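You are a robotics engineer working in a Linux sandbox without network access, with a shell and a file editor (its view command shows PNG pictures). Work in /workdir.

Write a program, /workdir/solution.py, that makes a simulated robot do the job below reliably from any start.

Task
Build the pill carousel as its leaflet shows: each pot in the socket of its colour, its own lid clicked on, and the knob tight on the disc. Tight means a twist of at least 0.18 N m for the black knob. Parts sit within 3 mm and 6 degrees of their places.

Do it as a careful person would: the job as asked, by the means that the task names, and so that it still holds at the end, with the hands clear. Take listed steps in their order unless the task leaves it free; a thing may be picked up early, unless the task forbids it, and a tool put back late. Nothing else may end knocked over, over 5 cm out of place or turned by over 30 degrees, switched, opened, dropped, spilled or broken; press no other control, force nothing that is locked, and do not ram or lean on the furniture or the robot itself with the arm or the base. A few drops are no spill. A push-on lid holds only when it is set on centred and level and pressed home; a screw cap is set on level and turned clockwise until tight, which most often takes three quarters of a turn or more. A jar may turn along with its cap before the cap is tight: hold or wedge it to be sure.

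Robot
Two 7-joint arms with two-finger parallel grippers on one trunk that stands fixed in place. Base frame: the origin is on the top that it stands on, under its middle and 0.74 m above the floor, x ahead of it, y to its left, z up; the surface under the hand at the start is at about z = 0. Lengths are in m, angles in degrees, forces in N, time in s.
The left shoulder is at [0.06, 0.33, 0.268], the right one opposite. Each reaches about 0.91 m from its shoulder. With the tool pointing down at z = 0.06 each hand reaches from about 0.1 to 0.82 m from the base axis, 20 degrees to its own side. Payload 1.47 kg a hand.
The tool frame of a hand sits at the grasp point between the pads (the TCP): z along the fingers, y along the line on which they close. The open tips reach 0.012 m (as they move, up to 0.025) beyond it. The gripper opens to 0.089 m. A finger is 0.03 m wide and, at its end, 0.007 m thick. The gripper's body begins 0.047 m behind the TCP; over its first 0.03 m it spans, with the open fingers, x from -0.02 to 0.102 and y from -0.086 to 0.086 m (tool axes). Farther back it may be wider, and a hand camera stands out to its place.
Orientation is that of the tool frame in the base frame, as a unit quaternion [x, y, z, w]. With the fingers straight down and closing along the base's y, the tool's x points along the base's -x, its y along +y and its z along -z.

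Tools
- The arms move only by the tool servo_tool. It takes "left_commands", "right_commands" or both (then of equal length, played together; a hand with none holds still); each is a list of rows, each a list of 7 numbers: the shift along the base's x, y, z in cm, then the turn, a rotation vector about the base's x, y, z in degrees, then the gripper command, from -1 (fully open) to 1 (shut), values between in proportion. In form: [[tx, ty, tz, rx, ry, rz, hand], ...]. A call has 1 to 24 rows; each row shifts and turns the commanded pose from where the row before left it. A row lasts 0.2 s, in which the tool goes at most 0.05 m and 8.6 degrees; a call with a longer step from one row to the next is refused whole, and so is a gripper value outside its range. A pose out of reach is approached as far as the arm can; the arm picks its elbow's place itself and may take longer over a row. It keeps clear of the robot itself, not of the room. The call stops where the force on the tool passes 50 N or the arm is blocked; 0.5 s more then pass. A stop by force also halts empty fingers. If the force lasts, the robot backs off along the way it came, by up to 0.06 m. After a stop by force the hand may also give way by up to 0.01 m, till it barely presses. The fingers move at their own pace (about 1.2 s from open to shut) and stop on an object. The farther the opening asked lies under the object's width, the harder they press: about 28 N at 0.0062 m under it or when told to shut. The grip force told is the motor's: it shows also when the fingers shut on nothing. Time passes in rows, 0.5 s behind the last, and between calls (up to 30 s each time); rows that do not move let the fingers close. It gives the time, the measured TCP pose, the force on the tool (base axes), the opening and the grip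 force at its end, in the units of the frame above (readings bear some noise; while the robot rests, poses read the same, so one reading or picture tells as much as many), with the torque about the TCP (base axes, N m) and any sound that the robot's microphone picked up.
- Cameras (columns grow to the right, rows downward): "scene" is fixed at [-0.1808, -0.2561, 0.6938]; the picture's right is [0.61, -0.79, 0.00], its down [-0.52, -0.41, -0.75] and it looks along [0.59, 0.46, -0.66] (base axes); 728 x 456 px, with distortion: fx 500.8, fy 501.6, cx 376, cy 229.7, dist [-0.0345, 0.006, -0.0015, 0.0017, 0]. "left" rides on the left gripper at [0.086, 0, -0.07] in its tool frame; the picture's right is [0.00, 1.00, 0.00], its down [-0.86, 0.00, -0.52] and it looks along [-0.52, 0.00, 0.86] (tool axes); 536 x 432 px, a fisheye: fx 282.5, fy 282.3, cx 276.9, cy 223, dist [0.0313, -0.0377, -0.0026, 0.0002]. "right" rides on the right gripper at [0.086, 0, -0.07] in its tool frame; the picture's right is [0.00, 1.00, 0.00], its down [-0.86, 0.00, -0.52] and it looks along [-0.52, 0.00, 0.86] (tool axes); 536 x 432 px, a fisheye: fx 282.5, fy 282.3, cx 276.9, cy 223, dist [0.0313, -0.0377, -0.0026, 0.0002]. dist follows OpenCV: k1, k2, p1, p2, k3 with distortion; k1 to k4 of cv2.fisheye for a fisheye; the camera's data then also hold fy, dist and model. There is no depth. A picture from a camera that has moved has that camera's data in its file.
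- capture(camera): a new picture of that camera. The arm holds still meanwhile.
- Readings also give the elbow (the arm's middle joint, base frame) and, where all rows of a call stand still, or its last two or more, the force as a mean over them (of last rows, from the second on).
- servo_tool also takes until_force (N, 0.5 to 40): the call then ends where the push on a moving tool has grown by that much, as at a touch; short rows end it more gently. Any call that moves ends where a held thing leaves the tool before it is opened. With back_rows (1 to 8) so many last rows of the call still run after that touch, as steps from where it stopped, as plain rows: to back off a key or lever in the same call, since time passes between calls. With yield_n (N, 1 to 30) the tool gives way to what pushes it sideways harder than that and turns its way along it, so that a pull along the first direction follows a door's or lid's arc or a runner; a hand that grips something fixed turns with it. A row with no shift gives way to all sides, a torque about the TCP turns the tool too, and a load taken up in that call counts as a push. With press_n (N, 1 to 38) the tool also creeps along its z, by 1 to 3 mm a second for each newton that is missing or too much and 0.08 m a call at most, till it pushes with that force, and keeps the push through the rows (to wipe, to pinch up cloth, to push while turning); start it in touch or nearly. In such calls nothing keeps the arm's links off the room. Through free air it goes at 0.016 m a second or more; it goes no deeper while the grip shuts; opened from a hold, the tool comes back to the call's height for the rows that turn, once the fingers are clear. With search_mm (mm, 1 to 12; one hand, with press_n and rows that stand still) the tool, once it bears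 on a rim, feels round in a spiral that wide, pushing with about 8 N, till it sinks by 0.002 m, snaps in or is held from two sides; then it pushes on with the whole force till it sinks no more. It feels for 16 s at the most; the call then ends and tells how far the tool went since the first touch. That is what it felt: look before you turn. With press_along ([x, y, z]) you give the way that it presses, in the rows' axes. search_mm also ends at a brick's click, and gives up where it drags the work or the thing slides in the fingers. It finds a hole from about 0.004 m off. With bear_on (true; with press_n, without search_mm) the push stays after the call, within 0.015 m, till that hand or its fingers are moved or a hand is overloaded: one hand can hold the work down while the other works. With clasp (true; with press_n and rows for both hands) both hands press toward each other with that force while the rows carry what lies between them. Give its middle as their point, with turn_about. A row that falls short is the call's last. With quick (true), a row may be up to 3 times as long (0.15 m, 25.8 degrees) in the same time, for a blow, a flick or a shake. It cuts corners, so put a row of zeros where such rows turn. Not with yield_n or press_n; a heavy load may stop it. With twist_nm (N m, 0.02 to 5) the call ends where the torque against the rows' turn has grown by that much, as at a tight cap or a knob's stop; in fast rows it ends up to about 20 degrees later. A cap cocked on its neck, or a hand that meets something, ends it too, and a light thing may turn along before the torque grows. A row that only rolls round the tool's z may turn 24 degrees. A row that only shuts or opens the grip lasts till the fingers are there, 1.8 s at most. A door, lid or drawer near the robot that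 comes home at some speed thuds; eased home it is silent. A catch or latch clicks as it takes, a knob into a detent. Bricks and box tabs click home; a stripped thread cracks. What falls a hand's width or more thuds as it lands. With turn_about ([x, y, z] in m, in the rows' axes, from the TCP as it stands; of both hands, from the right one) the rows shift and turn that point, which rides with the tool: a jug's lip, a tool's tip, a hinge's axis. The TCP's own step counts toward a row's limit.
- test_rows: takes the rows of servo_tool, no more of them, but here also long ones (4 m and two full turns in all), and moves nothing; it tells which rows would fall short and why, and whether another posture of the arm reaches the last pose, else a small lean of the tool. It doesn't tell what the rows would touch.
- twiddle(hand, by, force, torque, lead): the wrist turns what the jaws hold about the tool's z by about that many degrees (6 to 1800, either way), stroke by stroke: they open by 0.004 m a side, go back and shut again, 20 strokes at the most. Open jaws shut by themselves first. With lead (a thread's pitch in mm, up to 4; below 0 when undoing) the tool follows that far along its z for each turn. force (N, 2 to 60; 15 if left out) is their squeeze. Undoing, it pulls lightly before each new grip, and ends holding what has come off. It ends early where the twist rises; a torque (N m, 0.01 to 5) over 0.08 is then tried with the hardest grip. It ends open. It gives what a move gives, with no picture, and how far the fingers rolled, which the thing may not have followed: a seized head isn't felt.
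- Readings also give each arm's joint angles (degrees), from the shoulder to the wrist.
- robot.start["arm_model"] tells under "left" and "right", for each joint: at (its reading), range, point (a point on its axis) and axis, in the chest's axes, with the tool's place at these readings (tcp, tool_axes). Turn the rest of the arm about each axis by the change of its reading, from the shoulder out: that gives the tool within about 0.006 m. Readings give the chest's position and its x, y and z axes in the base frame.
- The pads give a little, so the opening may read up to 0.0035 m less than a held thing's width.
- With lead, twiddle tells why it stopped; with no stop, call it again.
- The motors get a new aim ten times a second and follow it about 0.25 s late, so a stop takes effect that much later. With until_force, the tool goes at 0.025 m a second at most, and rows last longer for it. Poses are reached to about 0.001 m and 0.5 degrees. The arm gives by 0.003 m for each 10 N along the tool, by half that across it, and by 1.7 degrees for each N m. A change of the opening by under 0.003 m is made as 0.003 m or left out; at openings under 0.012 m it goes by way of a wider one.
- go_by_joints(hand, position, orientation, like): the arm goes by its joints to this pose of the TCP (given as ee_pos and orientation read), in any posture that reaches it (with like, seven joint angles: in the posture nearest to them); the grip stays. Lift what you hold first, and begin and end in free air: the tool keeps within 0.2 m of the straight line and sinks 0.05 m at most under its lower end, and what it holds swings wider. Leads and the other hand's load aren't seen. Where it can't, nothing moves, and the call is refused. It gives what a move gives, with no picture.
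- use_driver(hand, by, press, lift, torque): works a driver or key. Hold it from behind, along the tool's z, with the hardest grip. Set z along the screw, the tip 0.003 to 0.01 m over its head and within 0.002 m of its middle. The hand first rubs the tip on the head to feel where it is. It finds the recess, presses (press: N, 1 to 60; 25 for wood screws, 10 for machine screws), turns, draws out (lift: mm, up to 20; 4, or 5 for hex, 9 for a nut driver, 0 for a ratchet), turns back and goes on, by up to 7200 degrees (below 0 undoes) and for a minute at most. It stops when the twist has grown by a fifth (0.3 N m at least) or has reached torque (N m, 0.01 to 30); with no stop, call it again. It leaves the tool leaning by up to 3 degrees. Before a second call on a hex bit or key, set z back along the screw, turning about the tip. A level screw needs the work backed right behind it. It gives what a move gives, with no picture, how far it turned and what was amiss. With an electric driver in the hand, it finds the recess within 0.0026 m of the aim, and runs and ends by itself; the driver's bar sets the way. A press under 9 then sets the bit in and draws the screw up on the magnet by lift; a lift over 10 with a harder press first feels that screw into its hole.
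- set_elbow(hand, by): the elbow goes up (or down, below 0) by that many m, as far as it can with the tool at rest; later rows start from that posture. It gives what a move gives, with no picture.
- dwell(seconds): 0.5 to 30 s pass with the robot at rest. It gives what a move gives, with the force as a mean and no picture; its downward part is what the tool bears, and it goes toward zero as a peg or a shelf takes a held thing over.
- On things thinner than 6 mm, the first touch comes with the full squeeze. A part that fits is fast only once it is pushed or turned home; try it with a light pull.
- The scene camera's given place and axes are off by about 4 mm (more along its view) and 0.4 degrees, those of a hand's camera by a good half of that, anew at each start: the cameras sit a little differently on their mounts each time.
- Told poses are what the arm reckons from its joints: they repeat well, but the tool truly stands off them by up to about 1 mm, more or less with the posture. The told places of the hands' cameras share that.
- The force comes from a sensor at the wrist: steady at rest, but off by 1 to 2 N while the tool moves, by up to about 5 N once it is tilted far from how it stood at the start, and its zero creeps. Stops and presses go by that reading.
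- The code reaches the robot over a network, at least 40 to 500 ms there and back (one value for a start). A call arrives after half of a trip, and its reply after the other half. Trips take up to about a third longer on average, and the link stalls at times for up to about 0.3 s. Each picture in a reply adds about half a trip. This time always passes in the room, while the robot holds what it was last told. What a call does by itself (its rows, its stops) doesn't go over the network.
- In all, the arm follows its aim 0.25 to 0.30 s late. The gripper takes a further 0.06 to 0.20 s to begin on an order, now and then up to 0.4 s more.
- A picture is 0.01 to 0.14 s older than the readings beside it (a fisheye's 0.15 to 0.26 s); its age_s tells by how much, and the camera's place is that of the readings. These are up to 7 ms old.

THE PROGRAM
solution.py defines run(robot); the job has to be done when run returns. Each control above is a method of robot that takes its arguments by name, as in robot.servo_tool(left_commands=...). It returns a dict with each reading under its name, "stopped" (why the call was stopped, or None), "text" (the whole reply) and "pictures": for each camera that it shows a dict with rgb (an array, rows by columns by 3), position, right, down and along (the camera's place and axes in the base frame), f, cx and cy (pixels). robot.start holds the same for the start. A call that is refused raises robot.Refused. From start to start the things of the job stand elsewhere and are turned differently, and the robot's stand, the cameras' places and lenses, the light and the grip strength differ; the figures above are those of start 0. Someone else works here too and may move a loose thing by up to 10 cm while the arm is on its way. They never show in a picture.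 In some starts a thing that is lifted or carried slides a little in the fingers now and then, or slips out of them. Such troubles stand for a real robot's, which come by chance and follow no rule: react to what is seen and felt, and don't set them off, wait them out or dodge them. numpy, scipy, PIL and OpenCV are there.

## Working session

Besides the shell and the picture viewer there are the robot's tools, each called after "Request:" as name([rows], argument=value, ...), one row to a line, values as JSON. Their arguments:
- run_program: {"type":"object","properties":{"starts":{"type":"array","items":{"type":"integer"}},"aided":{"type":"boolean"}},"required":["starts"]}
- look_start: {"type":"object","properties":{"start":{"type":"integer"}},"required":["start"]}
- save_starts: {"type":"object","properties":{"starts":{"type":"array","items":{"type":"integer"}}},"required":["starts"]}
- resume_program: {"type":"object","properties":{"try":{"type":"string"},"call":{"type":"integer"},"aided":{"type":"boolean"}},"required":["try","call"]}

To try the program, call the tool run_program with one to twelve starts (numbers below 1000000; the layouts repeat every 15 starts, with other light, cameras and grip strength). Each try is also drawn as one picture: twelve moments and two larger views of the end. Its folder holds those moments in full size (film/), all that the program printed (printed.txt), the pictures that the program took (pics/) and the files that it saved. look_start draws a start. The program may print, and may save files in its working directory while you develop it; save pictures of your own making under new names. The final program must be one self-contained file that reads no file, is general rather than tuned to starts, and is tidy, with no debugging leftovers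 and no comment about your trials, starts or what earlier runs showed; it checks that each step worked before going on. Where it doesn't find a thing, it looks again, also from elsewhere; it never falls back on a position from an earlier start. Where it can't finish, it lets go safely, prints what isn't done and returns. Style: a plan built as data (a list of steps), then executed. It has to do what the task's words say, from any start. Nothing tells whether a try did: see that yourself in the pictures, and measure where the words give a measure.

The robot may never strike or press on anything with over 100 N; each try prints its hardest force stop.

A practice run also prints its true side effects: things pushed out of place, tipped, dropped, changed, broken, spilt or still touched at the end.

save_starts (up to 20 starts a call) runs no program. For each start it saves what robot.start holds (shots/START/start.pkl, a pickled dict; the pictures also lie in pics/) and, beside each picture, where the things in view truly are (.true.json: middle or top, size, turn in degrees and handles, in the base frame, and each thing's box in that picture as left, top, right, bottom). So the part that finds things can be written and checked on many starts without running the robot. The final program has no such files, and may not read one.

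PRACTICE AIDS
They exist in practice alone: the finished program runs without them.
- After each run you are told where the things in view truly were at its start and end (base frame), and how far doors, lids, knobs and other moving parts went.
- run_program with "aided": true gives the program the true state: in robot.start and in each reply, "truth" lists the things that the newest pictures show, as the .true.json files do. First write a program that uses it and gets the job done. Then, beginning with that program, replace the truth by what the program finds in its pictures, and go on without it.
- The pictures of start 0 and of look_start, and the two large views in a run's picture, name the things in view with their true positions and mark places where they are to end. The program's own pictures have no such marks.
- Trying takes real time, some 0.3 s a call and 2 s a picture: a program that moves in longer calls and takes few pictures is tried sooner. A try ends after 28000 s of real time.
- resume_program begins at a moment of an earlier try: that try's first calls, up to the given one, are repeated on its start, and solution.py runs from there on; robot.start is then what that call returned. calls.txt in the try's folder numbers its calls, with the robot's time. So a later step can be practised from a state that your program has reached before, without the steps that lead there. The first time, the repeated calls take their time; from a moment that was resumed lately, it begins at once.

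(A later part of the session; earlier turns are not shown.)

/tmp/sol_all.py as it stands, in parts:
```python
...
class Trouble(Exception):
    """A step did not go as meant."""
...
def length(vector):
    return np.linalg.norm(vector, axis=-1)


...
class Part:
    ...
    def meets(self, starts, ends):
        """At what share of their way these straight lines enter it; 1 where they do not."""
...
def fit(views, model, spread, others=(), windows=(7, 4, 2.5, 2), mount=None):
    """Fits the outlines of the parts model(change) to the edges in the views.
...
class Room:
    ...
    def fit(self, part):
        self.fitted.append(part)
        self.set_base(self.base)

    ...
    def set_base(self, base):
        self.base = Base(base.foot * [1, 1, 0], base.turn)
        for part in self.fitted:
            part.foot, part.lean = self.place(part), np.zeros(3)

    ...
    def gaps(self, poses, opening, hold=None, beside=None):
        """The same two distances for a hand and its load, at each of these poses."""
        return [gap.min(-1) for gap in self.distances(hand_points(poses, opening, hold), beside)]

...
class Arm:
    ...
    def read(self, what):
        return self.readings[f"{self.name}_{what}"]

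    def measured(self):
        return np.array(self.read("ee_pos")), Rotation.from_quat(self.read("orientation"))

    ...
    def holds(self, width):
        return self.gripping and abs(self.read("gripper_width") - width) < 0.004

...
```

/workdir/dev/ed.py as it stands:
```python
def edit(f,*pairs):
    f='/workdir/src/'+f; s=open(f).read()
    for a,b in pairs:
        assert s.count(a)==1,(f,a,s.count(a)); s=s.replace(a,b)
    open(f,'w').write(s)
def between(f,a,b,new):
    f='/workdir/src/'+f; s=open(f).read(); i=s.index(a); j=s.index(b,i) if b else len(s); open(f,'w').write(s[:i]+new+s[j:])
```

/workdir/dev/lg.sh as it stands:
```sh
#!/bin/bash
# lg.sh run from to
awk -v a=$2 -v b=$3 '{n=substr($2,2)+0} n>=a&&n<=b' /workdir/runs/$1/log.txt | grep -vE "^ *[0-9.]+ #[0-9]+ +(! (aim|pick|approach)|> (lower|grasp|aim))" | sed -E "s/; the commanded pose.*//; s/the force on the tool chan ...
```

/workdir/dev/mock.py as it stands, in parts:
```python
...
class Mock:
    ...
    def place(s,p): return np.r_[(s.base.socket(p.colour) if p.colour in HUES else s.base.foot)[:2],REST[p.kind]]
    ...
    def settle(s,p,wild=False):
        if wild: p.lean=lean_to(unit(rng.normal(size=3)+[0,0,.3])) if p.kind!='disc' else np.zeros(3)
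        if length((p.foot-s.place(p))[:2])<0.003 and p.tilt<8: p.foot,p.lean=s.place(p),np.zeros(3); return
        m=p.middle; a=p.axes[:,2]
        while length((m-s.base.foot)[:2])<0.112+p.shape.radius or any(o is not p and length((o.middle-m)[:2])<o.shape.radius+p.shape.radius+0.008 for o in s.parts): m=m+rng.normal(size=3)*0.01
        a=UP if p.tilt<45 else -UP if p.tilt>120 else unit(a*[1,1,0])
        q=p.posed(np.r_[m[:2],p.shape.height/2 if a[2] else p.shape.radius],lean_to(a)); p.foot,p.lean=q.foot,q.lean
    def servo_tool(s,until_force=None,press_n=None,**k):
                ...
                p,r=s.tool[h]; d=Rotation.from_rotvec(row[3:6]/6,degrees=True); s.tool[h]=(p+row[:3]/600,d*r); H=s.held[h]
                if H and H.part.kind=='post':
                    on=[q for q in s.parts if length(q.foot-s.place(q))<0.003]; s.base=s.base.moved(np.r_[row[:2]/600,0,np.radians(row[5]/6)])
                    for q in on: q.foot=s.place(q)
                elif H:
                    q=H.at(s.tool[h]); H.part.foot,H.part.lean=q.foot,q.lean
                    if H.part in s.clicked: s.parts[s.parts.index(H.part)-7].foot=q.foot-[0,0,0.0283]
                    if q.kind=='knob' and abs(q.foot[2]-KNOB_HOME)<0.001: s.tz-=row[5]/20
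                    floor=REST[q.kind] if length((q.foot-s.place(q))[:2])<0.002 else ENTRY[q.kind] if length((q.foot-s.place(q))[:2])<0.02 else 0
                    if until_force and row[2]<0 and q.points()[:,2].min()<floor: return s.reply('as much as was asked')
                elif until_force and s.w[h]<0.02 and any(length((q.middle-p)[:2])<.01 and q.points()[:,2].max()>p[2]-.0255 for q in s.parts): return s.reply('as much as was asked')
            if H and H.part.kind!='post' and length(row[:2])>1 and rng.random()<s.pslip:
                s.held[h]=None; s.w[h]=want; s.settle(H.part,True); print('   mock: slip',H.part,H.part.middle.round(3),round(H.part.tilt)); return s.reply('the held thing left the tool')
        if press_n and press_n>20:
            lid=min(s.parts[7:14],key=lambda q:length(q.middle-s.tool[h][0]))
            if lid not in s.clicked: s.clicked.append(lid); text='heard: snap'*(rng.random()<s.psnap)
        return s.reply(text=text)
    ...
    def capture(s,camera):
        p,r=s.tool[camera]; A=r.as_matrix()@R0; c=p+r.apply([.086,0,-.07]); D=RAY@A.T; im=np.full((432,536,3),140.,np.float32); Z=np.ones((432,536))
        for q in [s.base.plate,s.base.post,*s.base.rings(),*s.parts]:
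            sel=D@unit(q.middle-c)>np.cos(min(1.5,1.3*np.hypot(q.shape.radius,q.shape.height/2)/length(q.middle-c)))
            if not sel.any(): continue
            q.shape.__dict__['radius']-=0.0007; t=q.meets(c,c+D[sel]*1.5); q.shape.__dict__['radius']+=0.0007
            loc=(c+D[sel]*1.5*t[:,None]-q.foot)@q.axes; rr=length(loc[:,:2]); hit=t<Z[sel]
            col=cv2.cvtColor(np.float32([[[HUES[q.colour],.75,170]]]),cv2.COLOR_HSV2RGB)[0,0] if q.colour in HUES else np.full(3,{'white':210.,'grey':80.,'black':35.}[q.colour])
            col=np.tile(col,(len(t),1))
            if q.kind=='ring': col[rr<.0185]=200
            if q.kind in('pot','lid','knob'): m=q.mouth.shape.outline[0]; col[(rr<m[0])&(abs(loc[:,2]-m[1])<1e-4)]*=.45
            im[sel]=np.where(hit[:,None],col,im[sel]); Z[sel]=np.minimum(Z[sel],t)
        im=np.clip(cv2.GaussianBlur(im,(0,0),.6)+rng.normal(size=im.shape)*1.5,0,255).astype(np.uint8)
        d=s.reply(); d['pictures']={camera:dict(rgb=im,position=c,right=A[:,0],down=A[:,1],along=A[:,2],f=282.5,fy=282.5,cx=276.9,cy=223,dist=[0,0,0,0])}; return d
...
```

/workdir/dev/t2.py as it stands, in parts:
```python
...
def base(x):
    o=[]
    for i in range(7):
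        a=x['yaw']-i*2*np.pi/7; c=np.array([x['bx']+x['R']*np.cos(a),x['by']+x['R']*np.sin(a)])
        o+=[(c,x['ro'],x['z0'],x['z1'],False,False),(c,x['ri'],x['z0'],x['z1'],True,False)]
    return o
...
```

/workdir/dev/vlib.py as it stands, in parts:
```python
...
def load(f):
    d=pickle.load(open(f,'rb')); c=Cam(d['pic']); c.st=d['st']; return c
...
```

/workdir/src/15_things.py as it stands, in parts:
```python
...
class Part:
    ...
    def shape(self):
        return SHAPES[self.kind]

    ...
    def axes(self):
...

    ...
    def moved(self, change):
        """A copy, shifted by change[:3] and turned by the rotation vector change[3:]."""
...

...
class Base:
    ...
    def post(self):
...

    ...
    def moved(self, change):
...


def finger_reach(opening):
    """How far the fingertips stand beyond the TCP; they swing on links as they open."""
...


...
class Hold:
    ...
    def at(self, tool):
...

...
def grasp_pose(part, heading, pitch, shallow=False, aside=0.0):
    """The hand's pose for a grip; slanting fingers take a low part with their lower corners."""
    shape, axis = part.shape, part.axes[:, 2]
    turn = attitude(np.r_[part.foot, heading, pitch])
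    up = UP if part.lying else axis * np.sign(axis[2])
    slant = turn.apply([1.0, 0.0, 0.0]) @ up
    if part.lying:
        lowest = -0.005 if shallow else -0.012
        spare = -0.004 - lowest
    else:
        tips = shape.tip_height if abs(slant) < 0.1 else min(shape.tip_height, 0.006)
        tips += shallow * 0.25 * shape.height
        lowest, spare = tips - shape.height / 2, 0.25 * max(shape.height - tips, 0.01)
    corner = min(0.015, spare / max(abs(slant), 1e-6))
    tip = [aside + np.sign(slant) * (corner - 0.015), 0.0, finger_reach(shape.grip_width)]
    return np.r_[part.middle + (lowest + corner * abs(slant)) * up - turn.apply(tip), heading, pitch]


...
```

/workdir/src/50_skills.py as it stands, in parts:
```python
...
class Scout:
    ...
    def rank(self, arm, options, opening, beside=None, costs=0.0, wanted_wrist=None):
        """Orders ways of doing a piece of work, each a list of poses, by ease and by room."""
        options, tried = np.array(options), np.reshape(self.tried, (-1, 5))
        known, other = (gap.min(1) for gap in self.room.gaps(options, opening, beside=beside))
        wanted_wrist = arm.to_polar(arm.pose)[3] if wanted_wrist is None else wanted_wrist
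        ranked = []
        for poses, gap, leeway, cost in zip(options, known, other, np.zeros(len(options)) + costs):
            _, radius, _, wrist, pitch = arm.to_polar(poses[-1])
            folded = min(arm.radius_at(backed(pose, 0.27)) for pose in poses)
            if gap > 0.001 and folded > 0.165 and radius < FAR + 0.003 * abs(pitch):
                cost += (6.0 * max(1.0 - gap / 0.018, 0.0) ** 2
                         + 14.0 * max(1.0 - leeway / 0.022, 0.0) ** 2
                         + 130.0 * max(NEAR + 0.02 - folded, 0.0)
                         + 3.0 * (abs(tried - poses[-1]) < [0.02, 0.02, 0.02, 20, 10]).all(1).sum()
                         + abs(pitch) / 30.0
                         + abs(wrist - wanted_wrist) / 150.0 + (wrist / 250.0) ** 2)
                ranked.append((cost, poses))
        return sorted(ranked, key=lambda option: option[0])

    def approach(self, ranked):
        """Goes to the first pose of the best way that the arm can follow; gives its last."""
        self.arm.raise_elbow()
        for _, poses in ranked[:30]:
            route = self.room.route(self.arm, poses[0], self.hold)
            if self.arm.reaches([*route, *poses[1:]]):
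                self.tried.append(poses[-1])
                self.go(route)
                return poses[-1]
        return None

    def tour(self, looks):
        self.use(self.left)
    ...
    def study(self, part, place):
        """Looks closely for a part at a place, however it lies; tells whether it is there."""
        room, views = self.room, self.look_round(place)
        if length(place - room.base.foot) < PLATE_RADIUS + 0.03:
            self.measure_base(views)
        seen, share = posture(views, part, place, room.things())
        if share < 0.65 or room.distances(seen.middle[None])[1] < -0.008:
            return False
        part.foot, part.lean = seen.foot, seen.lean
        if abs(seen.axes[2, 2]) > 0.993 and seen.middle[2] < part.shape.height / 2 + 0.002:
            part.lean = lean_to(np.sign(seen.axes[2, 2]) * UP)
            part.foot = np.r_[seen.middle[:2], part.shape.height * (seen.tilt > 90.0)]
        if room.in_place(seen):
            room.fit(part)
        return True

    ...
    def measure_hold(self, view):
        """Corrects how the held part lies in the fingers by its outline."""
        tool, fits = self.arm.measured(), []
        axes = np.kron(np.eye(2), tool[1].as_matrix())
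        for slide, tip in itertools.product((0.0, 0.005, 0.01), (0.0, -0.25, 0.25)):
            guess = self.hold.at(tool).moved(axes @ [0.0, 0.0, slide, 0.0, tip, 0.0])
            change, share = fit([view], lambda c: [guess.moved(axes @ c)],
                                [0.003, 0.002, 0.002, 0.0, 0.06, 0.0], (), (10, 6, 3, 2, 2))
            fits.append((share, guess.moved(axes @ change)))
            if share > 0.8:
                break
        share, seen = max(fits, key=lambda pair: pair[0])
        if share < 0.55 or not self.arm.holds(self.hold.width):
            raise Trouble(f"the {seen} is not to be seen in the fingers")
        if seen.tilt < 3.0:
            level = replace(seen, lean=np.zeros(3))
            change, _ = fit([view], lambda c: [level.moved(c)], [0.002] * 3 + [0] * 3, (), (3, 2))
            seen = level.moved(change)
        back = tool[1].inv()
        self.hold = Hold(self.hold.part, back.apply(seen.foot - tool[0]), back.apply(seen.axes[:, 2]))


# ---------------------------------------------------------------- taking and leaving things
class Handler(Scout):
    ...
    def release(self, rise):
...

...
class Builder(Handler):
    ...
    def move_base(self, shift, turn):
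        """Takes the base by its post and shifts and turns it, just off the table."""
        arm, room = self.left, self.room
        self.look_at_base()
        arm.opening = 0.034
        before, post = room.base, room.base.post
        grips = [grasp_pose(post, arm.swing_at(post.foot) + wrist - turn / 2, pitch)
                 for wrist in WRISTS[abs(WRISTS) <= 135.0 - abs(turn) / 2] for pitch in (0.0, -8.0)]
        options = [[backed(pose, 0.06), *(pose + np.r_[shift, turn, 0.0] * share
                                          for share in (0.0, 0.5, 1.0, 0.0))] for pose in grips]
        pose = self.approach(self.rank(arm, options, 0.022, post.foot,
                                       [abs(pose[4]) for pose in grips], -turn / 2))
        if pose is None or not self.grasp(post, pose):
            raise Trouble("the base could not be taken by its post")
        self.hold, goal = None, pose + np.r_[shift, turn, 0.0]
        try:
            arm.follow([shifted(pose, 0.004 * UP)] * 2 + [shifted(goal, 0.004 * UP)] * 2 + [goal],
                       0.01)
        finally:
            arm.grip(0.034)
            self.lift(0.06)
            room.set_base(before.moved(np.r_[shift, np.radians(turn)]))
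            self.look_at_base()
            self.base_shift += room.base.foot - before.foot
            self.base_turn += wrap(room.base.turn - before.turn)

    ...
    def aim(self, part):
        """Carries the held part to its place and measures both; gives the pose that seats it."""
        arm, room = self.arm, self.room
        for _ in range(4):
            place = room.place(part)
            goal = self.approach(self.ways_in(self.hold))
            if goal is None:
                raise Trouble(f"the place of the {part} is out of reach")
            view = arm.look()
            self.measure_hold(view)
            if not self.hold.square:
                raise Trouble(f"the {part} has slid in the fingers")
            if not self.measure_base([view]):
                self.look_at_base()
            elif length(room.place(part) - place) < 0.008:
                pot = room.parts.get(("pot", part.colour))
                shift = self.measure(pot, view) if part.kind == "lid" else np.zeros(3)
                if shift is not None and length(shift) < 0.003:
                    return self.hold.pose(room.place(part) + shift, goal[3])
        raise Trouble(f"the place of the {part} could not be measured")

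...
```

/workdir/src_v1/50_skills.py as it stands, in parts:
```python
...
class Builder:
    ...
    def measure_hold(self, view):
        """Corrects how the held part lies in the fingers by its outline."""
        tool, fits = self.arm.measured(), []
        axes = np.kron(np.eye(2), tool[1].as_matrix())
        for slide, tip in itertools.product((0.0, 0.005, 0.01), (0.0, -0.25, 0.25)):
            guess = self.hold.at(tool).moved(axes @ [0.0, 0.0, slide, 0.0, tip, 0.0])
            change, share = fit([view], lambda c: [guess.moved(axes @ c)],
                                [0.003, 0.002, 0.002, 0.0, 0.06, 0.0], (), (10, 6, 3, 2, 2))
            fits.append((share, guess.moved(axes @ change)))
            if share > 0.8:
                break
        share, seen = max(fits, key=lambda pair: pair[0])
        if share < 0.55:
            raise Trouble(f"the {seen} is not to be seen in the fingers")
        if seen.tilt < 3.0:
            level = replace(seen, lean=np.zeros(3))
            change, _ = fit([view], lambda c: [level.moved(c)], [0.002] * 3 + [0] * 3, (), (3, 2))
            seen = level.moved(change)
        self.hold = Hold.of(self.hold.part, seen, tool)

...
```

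View /workdir/v/a.png

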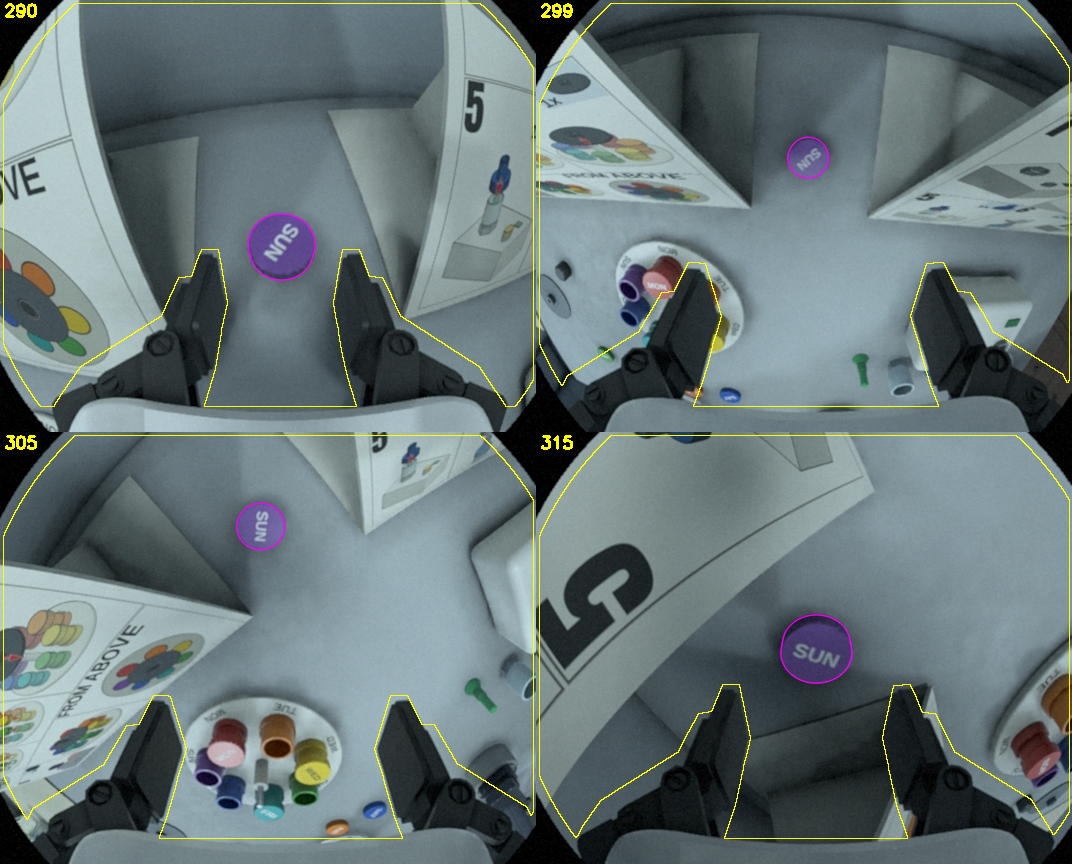

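```bash
cd /workdir/dev && cat > e1.py <<'E'
from ed import *
edit('15_things.py',
("""    tip = [aside + np.sign(slant) * (corner - 0.015), 0.0, finger_reach(shape.grip_width)]
""","""    across = aside if abs(slant) < 0.1 else np.sign(slant) * (corner - 0.015)
    tip = [across, 0.0, finger_reach(shape.grip_width)]
"""),
("""    return poses


def backed""","""    return np.unique(poses, axis=0)


def backed"""))
edit('50_skills.py',
("""            if gap > 0.001 and folded""","""            novelty = length((tried - poses[-1]) / [0.03, 0.03, 0.03, 45.0, 20.0])
            if gap > 0.001 and folded"""),
("""3.0 * (abs(tried - poses[-1]) < [0.02, 0.02, 0.02, 20, 10]).all(1).sum()""","""3.0 * np.exp(-novelty ** 2).sum()"""),
('''by its outline."""
        tool, fits''','''by its outline; tells if that showed."""
        if not self.arm.holds(self.hold.width):
            raise Trouble(f"the {self.hold.part} has left the fingers")
        tool, fits'''),
("""        if share < 0.55 or not self.arm.holds(self.hold.width):
            raise Trouble(f"the {seen} is not to be seen in the fingers")
""","""        if share < 0.55:
            return False
"""),
("""back.apply(seen.axes[:, 2]))
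""","""back.apply(seen.axes[:, 2]))
        return True
"""),
("""            self.measure_hold(view)
""","""            if not self.measure_hold(view):
                continue
"""),
("""        options = [[backed(pose, 0.06), *(pose + np.r_[shift, turn, 0.0] * share
                                          for share in (0.0, 0.5, 1.0, 0.0))] for pose in grips]
        pose = self.approach(self.rank(arm, options, 0.022, post.foot,
                                       [abs(pose[4]) for pose in grips], -turn / 2))
""","""        change = np.r_[shift, turn, 0.0]
        sweeps = np.linspace(grips, grips + change, 7)
        costs = abs(sweeps[0, :, 4]) - 500.0 * np.minimum(room.gaps(sweeps, 0.022)[1].min(0), 0.02)
        ranked = self.rank(arm, [[backed(pose, 0.06), pose] for pose in grips], arm.opening,
                           post.foot, costs, -turn / 2)
        pose = self.approach([(cost, [over, pose, pose + change, pose])
                              for cost, (over, pose) in ranked])
"""),
("None, pose + np.r_[shift, turn, 0.0]","None, pose + change"),
("""                room.fit(part)
                return self.release(part""","""                found = self.hold.at(arm.measured()).foot - room.place(part)
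                room.set_base(room.base.moved(np.r_[found, 0.0]))
                room.fit(part)
                return self.release(part"""),
("""[0.003, 0.002, 0.002, 0.0, 0.06, 0.0], (), (10, 6, 3, 2, 2))""","""[0.002, 0.002, 0.002, 0.0, 0.06, 0.0], (), (10, 6, 3, 2, 2))"""))
E
python e1.py && cd .. && ./mk.sh && cd dev && sed -i "s/floor=REST\[q.kind\] if length((q.foot-s.place(q))\[:2\])<0.002/floor=REST[q.kind] if length((q.foot-s.place(q))[:2])<(0.004 if q.kind=='knob' else 0.002)/; s/if length((p.foot-s.place(p))\[:2\])<0.003 and p.tilt<8/if length((p.foot-s.place(p))[:2])<0.004 and p.tilt<8/" mock.py && (for L in 2 6; do timeout 500 python mock.py $L 0 1 > /tmp/m$L.out 2>&1 & done; wait; tail -n 8 /tmp/m2.out /tmp/m6.out); grep -h "> move_base" /tmp/mock[26]/log.txt
```

```text
1846 solution.py
==> /tmp/m2.out <==
#541 Could not set the knob on the stud: the black knob does not go into its place
#597 Could not set the knob on the stud: the black knob does not go into its place
#635 Could not set the knob on the stud: the black knob does not go into its place
#672 Could not set the knob on the stud: the black knob does not go into its place
#709 Could not set the knob on the stud: the black knob does not go into its place
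too many failures
sim 710 s, real 32 s, cpu 32, calls 709
[('black knob', array([-0.002,  0.002,  0.021]))]

==> /tmp/m6.out <==
#605 Could not set the knob on the stud: the black knob does not go into its place
#643 Could not set the knob on the stud: the black knob does not go into its place
#681 Could not set the knob on the stud: the black knob does not go into its place
#718 Could not set the knob on the stud: the black knob does not go into its place
#788 Could not set the knob on the stud: the black knob does not go into its place
too many failures
sim 789 s, real 40 s, cpu 40, calls 788
[('black knob', array([-0.001, -0.003,  0.021]))]
  85.0 #84   > move_base [0.044  0.0008 0.    ],0.0000
 113.0 #112   > move_base [0. 0. 0.],-120.0000
 299.0 #298    > move_base [0. 0. 0.],-105.0000
 363.0 #362  > move_base [0. 0. 0.],-135.0215
  97.0 #96   > move_base [0.0438 0.0043 0.    ],0.0000
 112.0 #111   > move_base [0. 0. 0.],105.0000
 177.0 #176   > move_base [0. 0. 0.],50.0000
 334.0 #333    > move_base [0. 0. 0.],105.0000
 397.0 #396  > move_base [0. 0. 0.],100.0061
```

```bash
cd /workdir/dev && python - <<'E'
s=open('mock.py').read()
s=s.replace("q.shape.__dict__['radius']-=0.0007; t=q.meets(c,c+D[sel]*1.5); q.shape.__dict__['radius']+=0.0007","e=0.0017 if q.kind=='knob' else 0.0007; q.shape.__dict__['radius']-=e; t=q.meets(c,c+D[sel]*1.5); q.shape.__dict__['radius']+=e")
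open('mock.py','w').write(s)
E
timeout 500 python mock.py 2 0 1 | tail -5
```

```text
The carousel is built.
sim 435 s, real 20 s, cpu 22, calls 434
[('black knob', array([ 0.   , -0.   , -0.008]))]
```

Request:
run_program(starts=[2,3,6,12,5], aided=true)

```text
start 2: the program ran to its end; ended at 398 s after 197 calls; force stops 0; side effects: none; picture: runs/017_start2/film.png
truly, at the start (base frame, m): carousel base middle [0.232, 0.333, 0.041], turned -75.0 degrees; red pill pot middle [0.106, 0.495, 0.018], turned 8.0 degrees; orange pill pot middle [0.173, 0.509, 0.018], turned 103.0 degrees; yellow pill pot middle [0.297, 0.515, 0.018], turned -159.0 degrees; green pill pot middle [0.02, 0.416, 0.018], turned 125.0 degrees; teal pill pot middle [0.0, 0.57, 0.018], turned 74.0 degrees; blue pill pot middle [0.035, 0.206, 0.018], turned -164.0 degrees; purple pill pot middle [0.272, 0.583, 0.018], turned 50.0 degrees; grey locking disc middle [0.137, 0.607, 0.009], turned -176.0 degrees; red pot lid middle [0.406, 0.028, 0.006], turned 28.0 degrees; orange pot lid middle [0.15, 0.074, 0.006], turned 176.0 degrees; yellow pot lid middle [0.315, 0.054, 0.006], turned 172.0 degrees; green pot lid middle [0.162, 0.16, 0.006], turned -120.0 degrees; teal pot lid middle [0.426, 0.144, 0.006], turned -46.0 degrees; blue pot lid middle [0.352, 0.152, 0.006], turned -56.0 degrees; purple pot lid middle [0.146, -0.045, 0.006], turned 35.0 degrees
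truly, at the end (base frame, m): carousel base middle [0.276, 0.327, 0.041], turned 175.0 degrees; red pill pot middle [0.269, 0.261, 0.03], turned 174.0 degrees; orange pill pot middle [0.221, 0.291, 0.03], turned -105.0 degrees; yellow pill pot middle [0.214, 0.348, 0.03], turned -90.0 degrees; green pill pot middle [0.02, 0.416, 0.018], turned 125.0 degrees; teal pill pot middle [0.31, 0.383, 0.03], turned -14.0 degrees; blue pill pot middle [0.035, 0.206, 0.018], turned -164.0 degrees; purple pill pot middle [0.323, 0.281, 0.03], turned -79.0 degrees; grey locking disc middle [0.137, 0.607, 0.009], turned -176.0 degrees; red pot lid middle [0.406, 0.028, 0.006], turned 28.0 degrees; orange pot lid middle [0.15, 0.074, 0.006], turned 176.0 degrees; yellow pot lid middle [0.315, 0.054, 0.006], turned 172.0 degrees; green pot lid middle [0.162, 0.16, 0.006], turned -120.0 degrees; teal pot lid middle [0.426, 0.144, 0.006], turned -46.0 degrees; blue pot lid middle [0.352, 0.152, 0.006], turned -56.0 degrees; purple pot lid middle [0.146, -0.045, 0.006], turned 35.0 degrees
#196 Could not put the blue pot in its socket: out of reach
#197 Could not put the blue pot in its socket: OpenCV(4.12.0) /io/opencv/modules/imgproc/src/drawing.cpp:1912: error:
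e
    ground = self.relief(self.posts(), min(known - 0.004, 0.012), min(other - 0.008, 0.016))
  File "solution.py", line 806, in relief
    post = cv2.circle(np.zeros_like(heights), (([x, y] - CORNER) / fine).round().astype(int),
                      round((radius + margin) / fine), top, -1)
cv2.error: OpenCV(4.12.0) /io/opencv/modules/imgproc/src/drawing.cpp:1912: error: (-215:Assertion failed) radius >= 0 && thickness <= MAX_THICKNESS && 0 <= shift && shift <= XY_SHIFT in function 'circle'


sim 398 s, real 310 s, cpu 15, calls 197

start 3: the program ran to its end; ended at 825 s after 447 calls; force stops 0; side effects: none; picture: runs/017_start3/film.png
truly, at the start (base frame, m): carousel base middle [0.407, 0.186, 0.041], turned -104.0 degrees; red pill pot middle [0.49, 0.512, 0.018], turned -74.0 degrees; orange pill pot middle [0.543, 0.412, 0.018], turned -19.0 degrees; yellow pill pot middle [0.525, 0.326, 0.018], turned 142.0 degrees; green pill pot middle [0.58, 0.508, 0.018], turned -44.0 degrees; teal pill pot middle [0.244, 0.409, 0.018], turned 114.0 degrees; blue pill pot middle [0.395, 0.414, 0.018], turned 46.0 degrees; purple pill pot middle [0.249, 0.275, 0.018], turned -170.0 degrees; grey locking disc middle [0.294, 0.571, 0.009], turned -62.0 degrees; red pot lid middle [0.146, 0.033, 0.006], turned 173.0 degrees; orange pot lid middle [0.423, -0.131, 0.006], turned -71.0 degrees; yellow pot lid middle [0.314, -0.051, 0.006], turned 163.0 degrees; green pot lid middle [0.417, -0.019, 0.006], turned 125.0 degrees; teal pot lid middle [0.33, 0.027, 0.006], turned 45.0 degrees; blue pot lid middle [0.171, 0.246, 0.006], turned 61.0 degrees; purple pot lid middle [0.21, 0.003, 0.006], turned 41.0 degrees
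truly, at the end (base frame, m): carousel base middle [0.406, 0.187, 0.041], turned -103.0 degrees; orange pill pot middle [0.433, 0.127, 0.03], turned -57.0 degrees; yellow pill pot middle [0.376, 0.127, 0.03], turned -46.0 degrees; green pill pot middle [0.341, 0.172, 0.03], turned -2.0 degrees; teal pill pot middle [0.355, 0.228, 0.03], turned 71.0 degrees; grey locking disc middle [0.406, 0.187, 0.061], turned -131.0 degrees; red pot lid middle [0.47, 0.171, 0.045], turned -133.0 degrees; orange pot lid middle [0.433, 0.127, 0.045], turned -32.0 degrees; yellow pot lid middle [0.376, 0.127, 0.045], turned -173.0 degrees; green pot lid middle [0.341, 0.172, 0.045], turned -159.0 degrees; teal pot lid middle [0.355, 0.228, 0.045], turned 74.0 degrees; blue pot lid middle [0.406, 0.252, 0.045], turned 25.0 degrees; purple pot lid middle [0.457, 0.227, 0.045], turned 93.0 degrees; black knob middle [0.406, 0.187, 0.081], turned -114.0 degrees; nebuliser leaflet middle [0.53, -0.364, 0.133], turned -103.0 degrees; nebuliser compressor middle [0.316, -0.272, 0.046], turned -103.0 degrees
The carousel is built.
sim 825 s, real 732 s, cpu 26, calls 447

start 6: the program ran to its end; ended at 1254 s after 632 calls; force stops 0; side effects: none; picture: runs/017_start6/film.png
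truly, at the start (base frame, m): carousel base middle [0.235, 0.347, 0.041], turned -81.0 degrees; red pill pot middle [-0.001, 0.415, 0.018], turned -4.0 degrees; orange pill pot middle [0.077, 0.439, 0.018], turned -167.0 degrees; yellow pill pot middle [0.112, 0.499, 0.018], turned -88.0 degrees; green pill pot middle [0.293, 0.702, 0.018], turned 20.0 degrees; teal pill pot middle [0.286, 0.569, 0.018], turned 173.0 degrees; blue pill pot middle [0.056, 0.23, 0.018], turned -53.0 degrees; purple pill pot middle [0.271, 0.502, 0.018], turned -87.0 degrees; grey locking disc middle [0.134, 0.657, 0.009], turned -147.0 degrees; red pot lid middle [0.293, 0.155, 0.006], turned -76.0 degrees; orange pot lid middle [0.292, 0.019, 0.006], turned 162.0 degrees; yellow pot lid middle [0.092, 0.037, 0.006], turned 118.0 degrees; green pot lid middle [0.09, 0.118, 0.006], turned 170.0 degrees; teal pot lid middle [0.358, 0.159, 0.006], turned 87.0 degrees; blue pot lid middle [0.367, 0.026, 0.006], turned 64.0 degrees; purple pot lid middle [0.203, 0.179, 0.006], turned -96.0 degrees
truly, at the end (base frame, m): carousel base middle [0.277, 0.355, 0.041], turned -80.0 degrees; orange pill pot middle [0.327, 0.311, 0.03], turned -122.0 degrees; yellow pill pot middle [0.274, 0.288, 0.03], turned 148.0 degrees; grey locking disc middle [0.277, 0.354, 0.061], turned 141.0 degrees; red pot lid middle [0.342, 0.367, 0.045], turned 55.0 degrees; orange pot lid middle [0.327, 0.311, 0.045], turned 89.0 degrees; yellow pot lid middle [0.274, 0.288, 0.045], turned 94.0 degrees; green pot lid middle [0.223, 0.316, 0.045], turned 107.0 degrees; teal pot lid middle [0.213, 0.372, 0.045], turned -39.0 degrees; blue pot lid middle [0.251, 0.415, 0.045], turned 51.0 degrees; purple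 pot lid middle [0.308, 0.413, 0.045], turned 51.0 degrees; black knob middle [0.277, 0.355, 0.08], turned -77.0 degrees; yellow air filter middle [0.247, -0.28, 0.011], turned -81.0 degrees; white mouthpiece middle [0.214, -0.221, 0.018], turned -96.0 degrees; nebuliser compressor middle [0.328, -0.125, 0.046], turned -81.0 degrees; nebuliser leaflet middle [0.561, -0.129, 0.133], turned -81.0 degrees
#576 Could not set the knob on the stud: stopped in row 5 (left hand): the held thing left the tool; the comman
The carousel is built.
sim 1254 s, real 1042 s, cpu 29, calls 632

start 12: the program ran to its end; ended at 1149 s after 691 calls; force stops 0; side effects: none; picture: runs/017_start12/film.png
truly, at the start (base frame, m): carousel base middle [0.294, 0.27, 0.041], turned -83.0 degrees; red pill pot middle [0.296, 0.637, 0.018], turned -54.0 degrees; orange pill pot middle [0.106, 0.252, 0.018], turned 119.0 degrees; yellow pill pot middle [0.291, 0.484, 0.018], turned -14.0 degrees; green pill pot middle [0.041, 0.243, 0.018], turned 172.0 degrees; teal pill pot middle [0.228, 0.556, 0.018], turned -57.0 degrees; blue pill pot middle [0.376, 0.462, 0.018], turned -9.0 degrees; purple pill pot middle [0.363, 0.566, 0.018], turned 23.0 degrees; grey locking disc middle [0.113, 0.509, 0.009], turned 149.0 degrees; red pot lid middle [0.345, 0.023, 0.006], turned 86.0 degrees; orange pot lid middle [0.239, 0.086, 0.006], turned 166.0 degrees; yellow pot lid middle [0.251, -0.021, 0.006], turned 163.0 degrees; green pot lid middle [0.146, 0.134, 0.006], turned 159.0 degrees; teal pot lid middle [0.333, 0.094, 0.006], turned -84.0 degrees; blue pot lid middle [0.111, -0.043, 0.006], turned 7.0 degrees; purple pot lid middle [0.398, 0.112, 0.006],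 turned -76.0 degrees
truly, at the end (base frame, m): carousel base middle [0.325, 0.238, 0.041], turned -83.0 degrees; orange pill pot middle [0.372, 0.192, 0.03], turned 143.0 degrees; yellow pill pot middle [0.318, 0.172, 0.03], turned -78.0 degrees; green pill pot middle [0.269, 0.203, 0.03], turned -114.0 degrees; teal pill pot middle [0.263, 0.26, 0.03], turned -130.0 degrees; grey locking disc middle [0.325, 0.239, 0.061], turned 93.0 degrees; red pot lid middle [0.391, 0.246, 0.045], turned 119.0 degrees; orange pot lid middle [0.372, 0.192, 0.045], turned -164.0 degrees; yellow pot lid middle [0.318, 0.172, 0.045], turned 164.0 degrees; green pot lid middle [0.269, 0.203, 0.045], turned -2.0 degrees; teal pot lid middle [0.263, 0.26, 0.045], turned -78.0 degrees; blue pot lid middle [0.303, 0.3, 0.045], turned 172.0 degrees; purple pot lid middle [0.36, 0.295, 0.045], turned -57.0 degrees; black knob middle [0.325, 0.238, 0.081], turned -30.0 degrees; yellow air filter middle [0.281, -0.367, 0.011], turned -85.0 degrees; white mouthpiece middle [0.252, -0.306, 0.018], turned -100.0 degrees
#83 Could not put the blue pot in its socket: stopped in row 6 (left hand): the held thing left the tool; the comman
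#167 Could not put the green pot in its socket: out of reach
#513 Could not click the green lid on: out of reach
#590 Could not put the disc on the post: stopped in row 5 (left hand): the held thing left the tool; the comman
The carousel is built.
sim 1149 s, real 993 s, cpu 34, calls 691

start 5: the program ran to its end; ended at 981 s after 510 calls; force stops 0; side effects: none; picture: runs/017_start5/film.png
truly, at the start (base frame, m): carousel base middle [0.35, 0.24, 0.041], turned -99.0 degrees; red pill pot middle [0.44, 0.612, 0.018], turned -73.0 degrees; orange pill pot middle [0.455, 0.458, 0.018], turned -155.0 degrees; yellow pill pot middle [0.207, 0.113, 0.018], turned -17.0 degrees; green pill pot middle [0.533, 0.589, 0.018], turned -140.0 degrees; teal pill pot middle [0.292, 0.486, 0.018], turned -112.0 degrees; blue pill pot middle [0.427, 0.546, 0.018], turned 81.0 degrees; purple pill pot middle [0.39, 0.401, 0.018], turned 117.0 degrees; grey locking disc middle [0.316, 0.6, 0.009], turned -65.0 degrees; red pot lid middle [0.18, 0.335, 0.006], turned -4.0 degrees; orange pot lid middle [0.274, -0.041, 0.006], turned 23.0 degrees; yellow pot lid middle [0.341, -0.046, 0.006], turned -14.0 degrees; green pot lid middle [0.176, 0.228, 0.006], turned -59.0 degrees; teal pot lid middle [0.504, -0.005, 0.006], turned 158.0 degrees; blue pot lid middle [0.112, 0.057, 0.006], turned 109.0 degrees; purple pot lid middle [0.417, 0.043, 0.006], turned -98.0 degrees
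truly, at the end (base frame, m): carousel base middle [0.35, 0.24, 0.041], turned -100.0 degrees; red pill pot middle [0.415, 0.229, 0.03], turned -125.0 degrees; orange pill pot middle [0.382, 0.182, 0.03], turned 172.0 degrees; yellow pill pot middle [0.325, 0.179, 0.03], turned 10.0 degrees; green pill pot middle [0.286, 0.222, 0.03], turned 125.0 degrees; teal pill pot middle [0.296, 0.278, 0.03], turned -159.0 degrees; grey locking disc middle [0.35, 0.24, 0.061], turned -125.0 degrees; red pot lid middle [0.415, 0.229, 0.045], turned -34.0 degrees; orange pot lid middle [0.382, 0.182, 0.045], turned 104.0 degrees; yellow pot lid middle [0.325, 0.179, 0.045], turned -66.0 degrees; green pot lid middle [0.286, 0.222, 0.045], turned 1.0 degrees; teal pot lid middle [0.296, 0.278, 0.045], turned -177.0 degrees; blue pot lid middle [0.346, 0.306, 0.045], turned 78.0 degrees; purple pot lid middle [0.399, 0.284, 0.045], turned -22.0 degrees; black knob middle [0.35, 0.24, 0.081], turned -174.0 degrees; nebuliser leaflet middle [0.523, -0.294, 0.133], turned -99.0 degrees
#114 Could not put the green pot in its socket: stopped in row 4 (left hand): the held thing left the tool; the comman
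#388 Could not click the red lid on: out of reach
The carousel is built.
sim 981 s, real 834 s, cpu 30, calls 510
```

```bash
cd /workdir && dev/lg.sh 017_start2 183 197 330 | head -40; echo; dev/lg.sh 017_start12 164 168 330; echo; dev/lg.sh 017_start12 510 514 330; echo; dev/lg.sh 017_start5 383 389 330
```

```text
 371.6 #183 . servo 1 [0.3098,0.3836,0.0539] F [-0.4,0.1,0.4] Tz 0.0 w 0.0448 0.0 ez 0.558 
 373.5 #184 . servo 5 [0.3077,0.3854,0.0984] F [-0.1,0.2,0.4] Tz 0.0 w 0.0448 0.0 ez 0.54 
 374.9 #185 . servo 2 [0.3096,0.3841,0.0981] F [-0.1,0.8,0.3] Tz 0.01 w 0.0448 0.0 ez 0.5419 
 374.9 #185 > seat blue pot@[0.0322 0.2096 0. ]
 374.9 #185 > pick blue pot@[0.0322 0.2096 0. ],-150.0000
 374.9 #185 > gauge [0.0322 0.2096 0.018 ]
 381.2 #187 . servo 24 [0.2481,0.1285,0.2282] F [-0.3,0.7,0.4] Tz -0.01 w 0.0448 0.1 ez 0.496 
 384.1 #188 . servo 10 [0.1508,0.1194,0.2715] F [0.2,0.7,0.5] Tz -0.01 w 0.0448 0.0 ez 0.4439 
 384.1 #188 < approach [ 0.1512 0.1189 0.27 -96.6298 13. ] [(0,6.8)] [-66.63 0.23 0.27 -30. 13. ] J[ 64 -64 -3 158 5 75 -35]
 385.9 #189 . servo 1 [0.1508,0.1194,0.2714] F [0.2,0.6,0.2] Tz -0.01 w 0.0888 0.0 ez 0.444 
 385.9 #190 . capture TRUTH carousel base [0.276,0.327,0.041] 0 175.0; red pill pot [0.269,0.261,0.03] 0 ; orange pill pot [0.221,0.291,0.03] 0 ; yellow pill pot [0.214,0.348,0.03] 0 ; teal pill pot [0.31,0.383,0.03] 0 ; purple pill pot [0.323,0.281,0.03] 0 
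 388.1 #191 . servo 3 [0.1547,0.152,0.2711] F [-0.2,0.7,0.6] Tz 0.01 w 0.0888 0.0 ez 0.4139 
 388.1 #192 . capture 
 390.6 #193 . servo 4 [0.1839,0.1152,0.2716] F [-0.5,0.6,0.7] Tz 0.02 w 0.0888 0.0 ez 0.4659 
 390.6 #194 . capture 
 390.6 #194 < gauge = True 
 396.4 #196 . servo 23 [0.0316,0.1028,0.331] F [-0.2,0.0,0.2] Tz 0.0 w 0.0568 0.1 ez 0.5219 left hand out of reach,approached as far as the arm can: row 10 (row 10: the arm would meet the robot's body; short by 0.007 m and 2.0 degrees)
 396.4 #196 ! seat Trouble('out of reach')
 396.4 #196 > recover 
 397.7 #197 . servo 1 [0.032,0.1026,0.3309] F [-0.2,-0.1,0.3] Tz 0.0 w 0.0647 0.0 ez 0.5219 
 397.7 #197 > seat blue pot@[0.0322 0.2096 0. ]
 397.7 #197 > pick blue pot@[0.0322 0.2096 0. ],-150.0000
 397.7 #197 > gauge [0.0322 0.2096 0.018 ]
 397.7 #197 < gauge = False 
 397.7 #197 ! seat error("OpenCV(4.12.0) /io/opencv/modules/imgproc/src/drawing.cpp:1912: error: (-215:Assertion failed) radius >= 0 && thickness <= MAX_THICKNESS && 0 <= shift && shift <= XY_SHIFT in function 'circle'\
 397.7 #197 Traceback (most recent call last):

 237.2 #164 . servo 14 {uf: 7.0} [0.0568,0.2116,0.1235] F [0.0,0.1,-0.2] Tz 0.0 w 0.0452 0.1 ez 0.468 
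 238.8 #165 . servo 5 [0.057,0.2117,0.0934] F [0.2,0.2,-0.3] Tz 0.02 w 0.0452 0.0 ez 0.484 
 238.8 #165 < approach [ 0.0485 0.2313 0.0437 -69.0415 -23. ] [(1,14.6)] [-96.657 0.099 0.044 27.616 -23. ] J[ 54 -52 34 174 27 79 -10]
 238.8 #166 . capture TRUTH purple pill pot [0.329,0.326,0.03] 0 
 238.8 #166 fit [-4.29 4.41 0.45 0. 0. 0. ] 0.90
 238.8 #166 < measure green pot@[0.0455 0.239 0. ] = [-0.0043 0.0044 0. ] 
 243.1 #167 . servo 16 {uf: 6.0} [0.0454,0.232,0.0535] F [-0.4,0.1,-0.3] Tz -0.01 w 0.0452 0.0 ez 0.4631 left hand out of reach,approached as far as the arm can: row 13 (row 13: the arm would meet the robot's body; short by 0.003 m and 0.0 degrees)
 243.1 #167 ! grasp Trouble('out of reach')
 243.1 #167 ! seat Trouble('out of reach')
 243.1 #167 > recover 
 244.3 #168 . servo 1 [0.0451,0.232,0.0535] F [-0.1,-0.1,-0.4] Tz 0.0 w 0.0532 0.0 ez 0.4631 

 714.9 #510 . set_e 0 {'hand': 'left','by': 0.3} [0.1619,0.107,0.0696] F [-0.9,-0.1,-0.1] Tz 0.02 w 0.042 21.9 ez 0.439 left hand out of reach,approached as far as the arm can: row 1
 714.9 #511 . test left hand would fall short: row 8,9,10,11,12 (row 8: joint 1,7 at its end (1 is at the shoulder); short by 0.015 m and 6.0 degrees; another posture of the arm reaches the last pose)
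 717.6 #513 . servo 10 [0.1722,0.0966,0.0797] F [-0.9,-0.2,-0.1] Tz -0.01 w 0.042 21.9 ez 0.5221 left hand out of reach,approached as far as the arm can: row 9 (row 9: joint 1,7 at its end (1 is at the shoulder); short by 0.004 m and 1.0 degrees)
 717.6 #513 ! set_down Trouble('out of reach')
 717.6 #513 ! seat Trouble('out of reach')
 717.6 #513 ! fit_lid Trouble('out of reach')
 717.6 #513 > recover 
 718.4 #514 . servo 1 [0.1722,0.0964,0.0797] F [-1.0,-0.4,0.0] Tz -0.02 w 0.042 21.9 ez 0.522 

 617.9 #383 . servo 4 [0.2852,0.2224,0.0885] F [0.1,-0.2,0.5] Tz -0.01 w 0.0147 0.1 ez 0.5462 
 619.0 #384 . servo 2 [0.2865,0.2218,0.0918] F [-0.1,-0.4,0.3] Tz -0.01 w 0.0147 0.0 ez 0.5451 
 619.0 #384 > fit_lid red lid@[ 0.1808 0.3381 -0. ]
 619.0 #384 > seat red lid@[ 0.1808 0.3381 -0. ]
 619.0 #384 > pick red lid@[ 0.1808 0.3381 -0. ],-75.0000
 622.2 #386 . servo 10 [0.1945,0.3656,0.0788] F [-0.7,-0.3,0.4] Tz 0.03 w 0.0645 0.1 ez 0.499 
 622.2 #386 < approach [ 0.1823 0.3411 0.0304 -116.179 30. ] [(0,5.8)] [ 5.206 0.123 0.03 -121.384 30. ] J[ 9 -44 -55 171 -19 68 -132]
 622.2 #387 . capture TRUTH red pill pot [0.416,0.229,0.03] 0 ; green pill pot [0.287,0.222,0.03] 0 ; green pot lid [0.287,0.222,0.045] 0 
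 622.2 #387 fit [-0.89 -2.87 1.36 0. 0. 0. ] 0.99
 622.2 #387 < measure red lid@[ 0.1808 0.3381 -0. ] = [-0.0009 -0.0029 0. ] 
 625.3 #388 . servo 16 {uf: 6.0} [0.187,0.3493,0.0522] F [-0.4,0.0,0.5] Tz 0.02 w 0.0645 0.1 ez 0.5059 left hand out of reach,approached as far as the arm can: row 10 (row 10: the arm would meet the robot's body; short by 0.004 m and 0.0 degrees)
 625.3 #388 ! grasp Trouble('out of reach')
 625.3 #388 ! seat Trouble('out of reach')
 625.3 #388 ! fit_lid Trouble('out of reach')
 625.3 #388 > recover 
 626.6 #389 . servo 1 [0.187,0.3493,0.0522] F [-0.3,0.0,0.5] Tz 0.01 w 0.0725 0.1 ez 0.506 
```

```bash
cd /workdir && dev/lg.sh 017_start12 498 526 210 | grep -v "fit \|capture"; python - <<'E'
import pickle,glob
d=pickle.load(open(sorted(glob.glob('/workdir/shots/*/start.pkl'))[0],'rb'))
m=d['arm_model']['left']
print(m.keys()); 
for j in m['joints']: print(j)
E
```

```text
 700.0 #498 . test left hand would fall short: row 13,14,15 (row 13: joint 1,2 at its end (1 is at the shoulder); short by 0.01 m and 0.0 degrees; another posture of the arm reaches the last pose)
 700.0 #499 . test left hand would fall short: row 6,7,8 (row 6: joint 1,2 at its end (1 is at the shoulder); short by 0.014 m and 0.0 degrees; another posture of the arm reaches the last pose)
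 700.0 #500 . test left hand would fall short: row 6,7,8 (row 6: joint 1,2 at its end (1 is at the shoulder); short by 0.015 m and 0.0 degrees; another posture of the arm reaches the last pose)
 700.0 #501 . test left hand would fall short: row 4,5,6 (row 4: joint 1,2 at its end (1 is at the shoulder); short by 0.011 m and 0.0 degrees; another posture of the arm reaches the last pose)
 700.0 #502 . test left hand would fall short: row 4,5,6 (row 4: joint 1,2 at its end (1 is at the shoulder); short by 0.011 m and 0.0 degrees; another posture of the arm reaches the last pose)
 700.0 #503 . test left hand would fall short: row 4,5 (row 4: joint 1,2 at its end (1 is at the shoulder); short by 0.014 m and 0.0 degrees; another posture of the arm reaches the last pose)
 706.3 #505 . servo 18 [0.1616,0.1098,0.0829] F [-0.9,-0.1,-0.1] Tz 0.02 w 0.0639 0.0 ez 0.3108 
 706.3 #505 < approach [ 0.1509 0.1007 0.0292 -143.6294 15. ] [(17,4.4)] [-68.383 0.247 0.029 -75.246 15. ] J[ 164 85 -110 166 78 102 -145]
 706.3 #506 < measure green lid@[0.15 0.1 0. ] = [0.0012 0.0001 0. ] 
 710.1 #507 . servo 15 {uf: 6.0} [0.1534,0.101,0.0295] F [-1.0,0.0,0.1] Tz 0.03 w 0.0639 0.2 ez 0.3081 
 712.0 #508 . servo 1 [0.1534,0.1009,0.0296] F [-1.0,0.0,0.3] Tz 0.03 w 0.042 21.1 ez 0.3081 
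 712.0 #508 < grasp = True 
 713.6 #509 . servo 5 [0.1619,0.1073,0.0696] F [-1.1,-0.2,-0.1] Tz 0.02 w 0.042 21.5 ez 0.3109 
 713.6 #509 > set_down 
 714.9 #510 . set_e 0 {'hand': 'left','by': 0.3} [0.1619,0.107,0.0696] F [-0.9,-0.1,-0.1] Tz 0.02 w 0.042 21.9 ez 0.439 left hand out of reach,approached as far as the arm can: row 1
 714.9 #511 . test left hand would fall short: row 8,9,10,11,12 (row 8: joint 1,7 at its end (1 is at the shoulder); short by 0.015 m and 6.0 degrees; another posture of the arm reaches the last pose)
 717.6 #513 . servo 10 [0.1722,0.0966,0.0797] F [-0.9,-0.2,-0.1] Tz -0.01 w 0.042 21.9 ez 0.5221 left hand out of reach,approached as far as the arm can: row 9 (row 9: joint 1,7 at its end (1 is at the shoulder
 717.6 #513 ! set_down Trouble('out of reach')
 717.6 #513 ! seat Trouble('out of reach')
 717.6 #513 ! fit_lid Trouble('out of reach')
 717.6 #513 > recover 
 718.4 #514 . servo 1 [0.1722,0.0964,0.0797] F [-1.0,-0.4,0.0] Tz -0.02 w 0.042 21.9 ez 0.522 
 720.5 #515 . servo 4 [0.1799,0.0935,0.1083] F [-1.0,-0.1,-0.5] Tz -0.01 w 0.042 22.3 ez 0.518 
 720.5 #515 > set_down 
 721.5 #516 . set_e 0 {'hand': 'left','by': 0.3} [0.18,0.0935,0.1083] F [-0.9,-0.1,-0.4] Tz -0.01 w 0.042 22.4 ez 0.518 left hand out of reach,approached as far as the arm can: row 1
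 721.5 #517 . test left hand would fall short: row 18,19,20,21,22,23,24 (row 18: joint 1,2 at its end (1 is at the shoulder); short by 0.031 m and 9.0 degrees; another posture of the arm reaches the last pose)
 721.5 #518 . test left hand would fall short: row 18,19,20,21,22,23,24 (row 18: joint 1,2 at its end (1 is at the shoulder); short by 0.027 m and 9.0 degrees; another posture of the arm reaches the last pose)
 721.5 #519 . test left hand would fall short: row 18,19,20,21,22,23,24 (row 18: joint 1,2 at its end (1 is at the shoulder); short by 0.011 m and 4.0 degrees; another posture of the arm reaches the last pose)
 721.5 #520 . test left hand would fall short: row 20,21,22,23,24 (row 20: joint 1,2 at its end (1 is at the shoulder); short by 0.01 m and 3.0 degrees; another posture of the arm reaches the last pose)
 721.5 #521 . test left hand would fall short: row 23,24 (row 23: joint 1,2 at its end (1 is at the shoulder); short by 0.015 m and 0.0 degrees; another posture of the arm reaches the last pose)
 727.8 #523 . servo 24 [0.2375,-0.037,0.0788] F [0.0,0.7,0.2] Tz -0.02 w 0.042 21.6 ez 0.4029 
 732.1 #524 . servo 13 [0.1699,0.0994,0.0791] F [-0.1,0.3,0.0] Tz 0.0 w 0.042 21.8 ez 0.341 
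 732.1 #524 < approach [ 0.1696 0.099 0.0292 70.56 15. ] [(5,3.1)] [-64.614 0.256 0.029 135.174 15. ] J[ 175 78 -100 155 60 83 92]
 733.9 #525 . servo 6 [0.1697,0.0991,0.074] F [0.2,0.8,0.1] Tz 0.0 w 0.042 21.4 ez 0.3401 
 737.9 #526 . servo 18 {uf: 4.0} [0.1694,0.099,0.0296] F [-0.1,0.3,0.4] Tz -0.01 w 0.042 21.7 ez 0.335 stopped in row 17 : TOUCH
 737.9 #526 < lower = 0.0004 
dict_keys(['at', 'range', 'point', 'axis', 'slides', 'tcp', 'tool_axes'])Traceback (most recent call last):
  File "<stdin>", line 5, in <module>
KeyError: 'joints'
```

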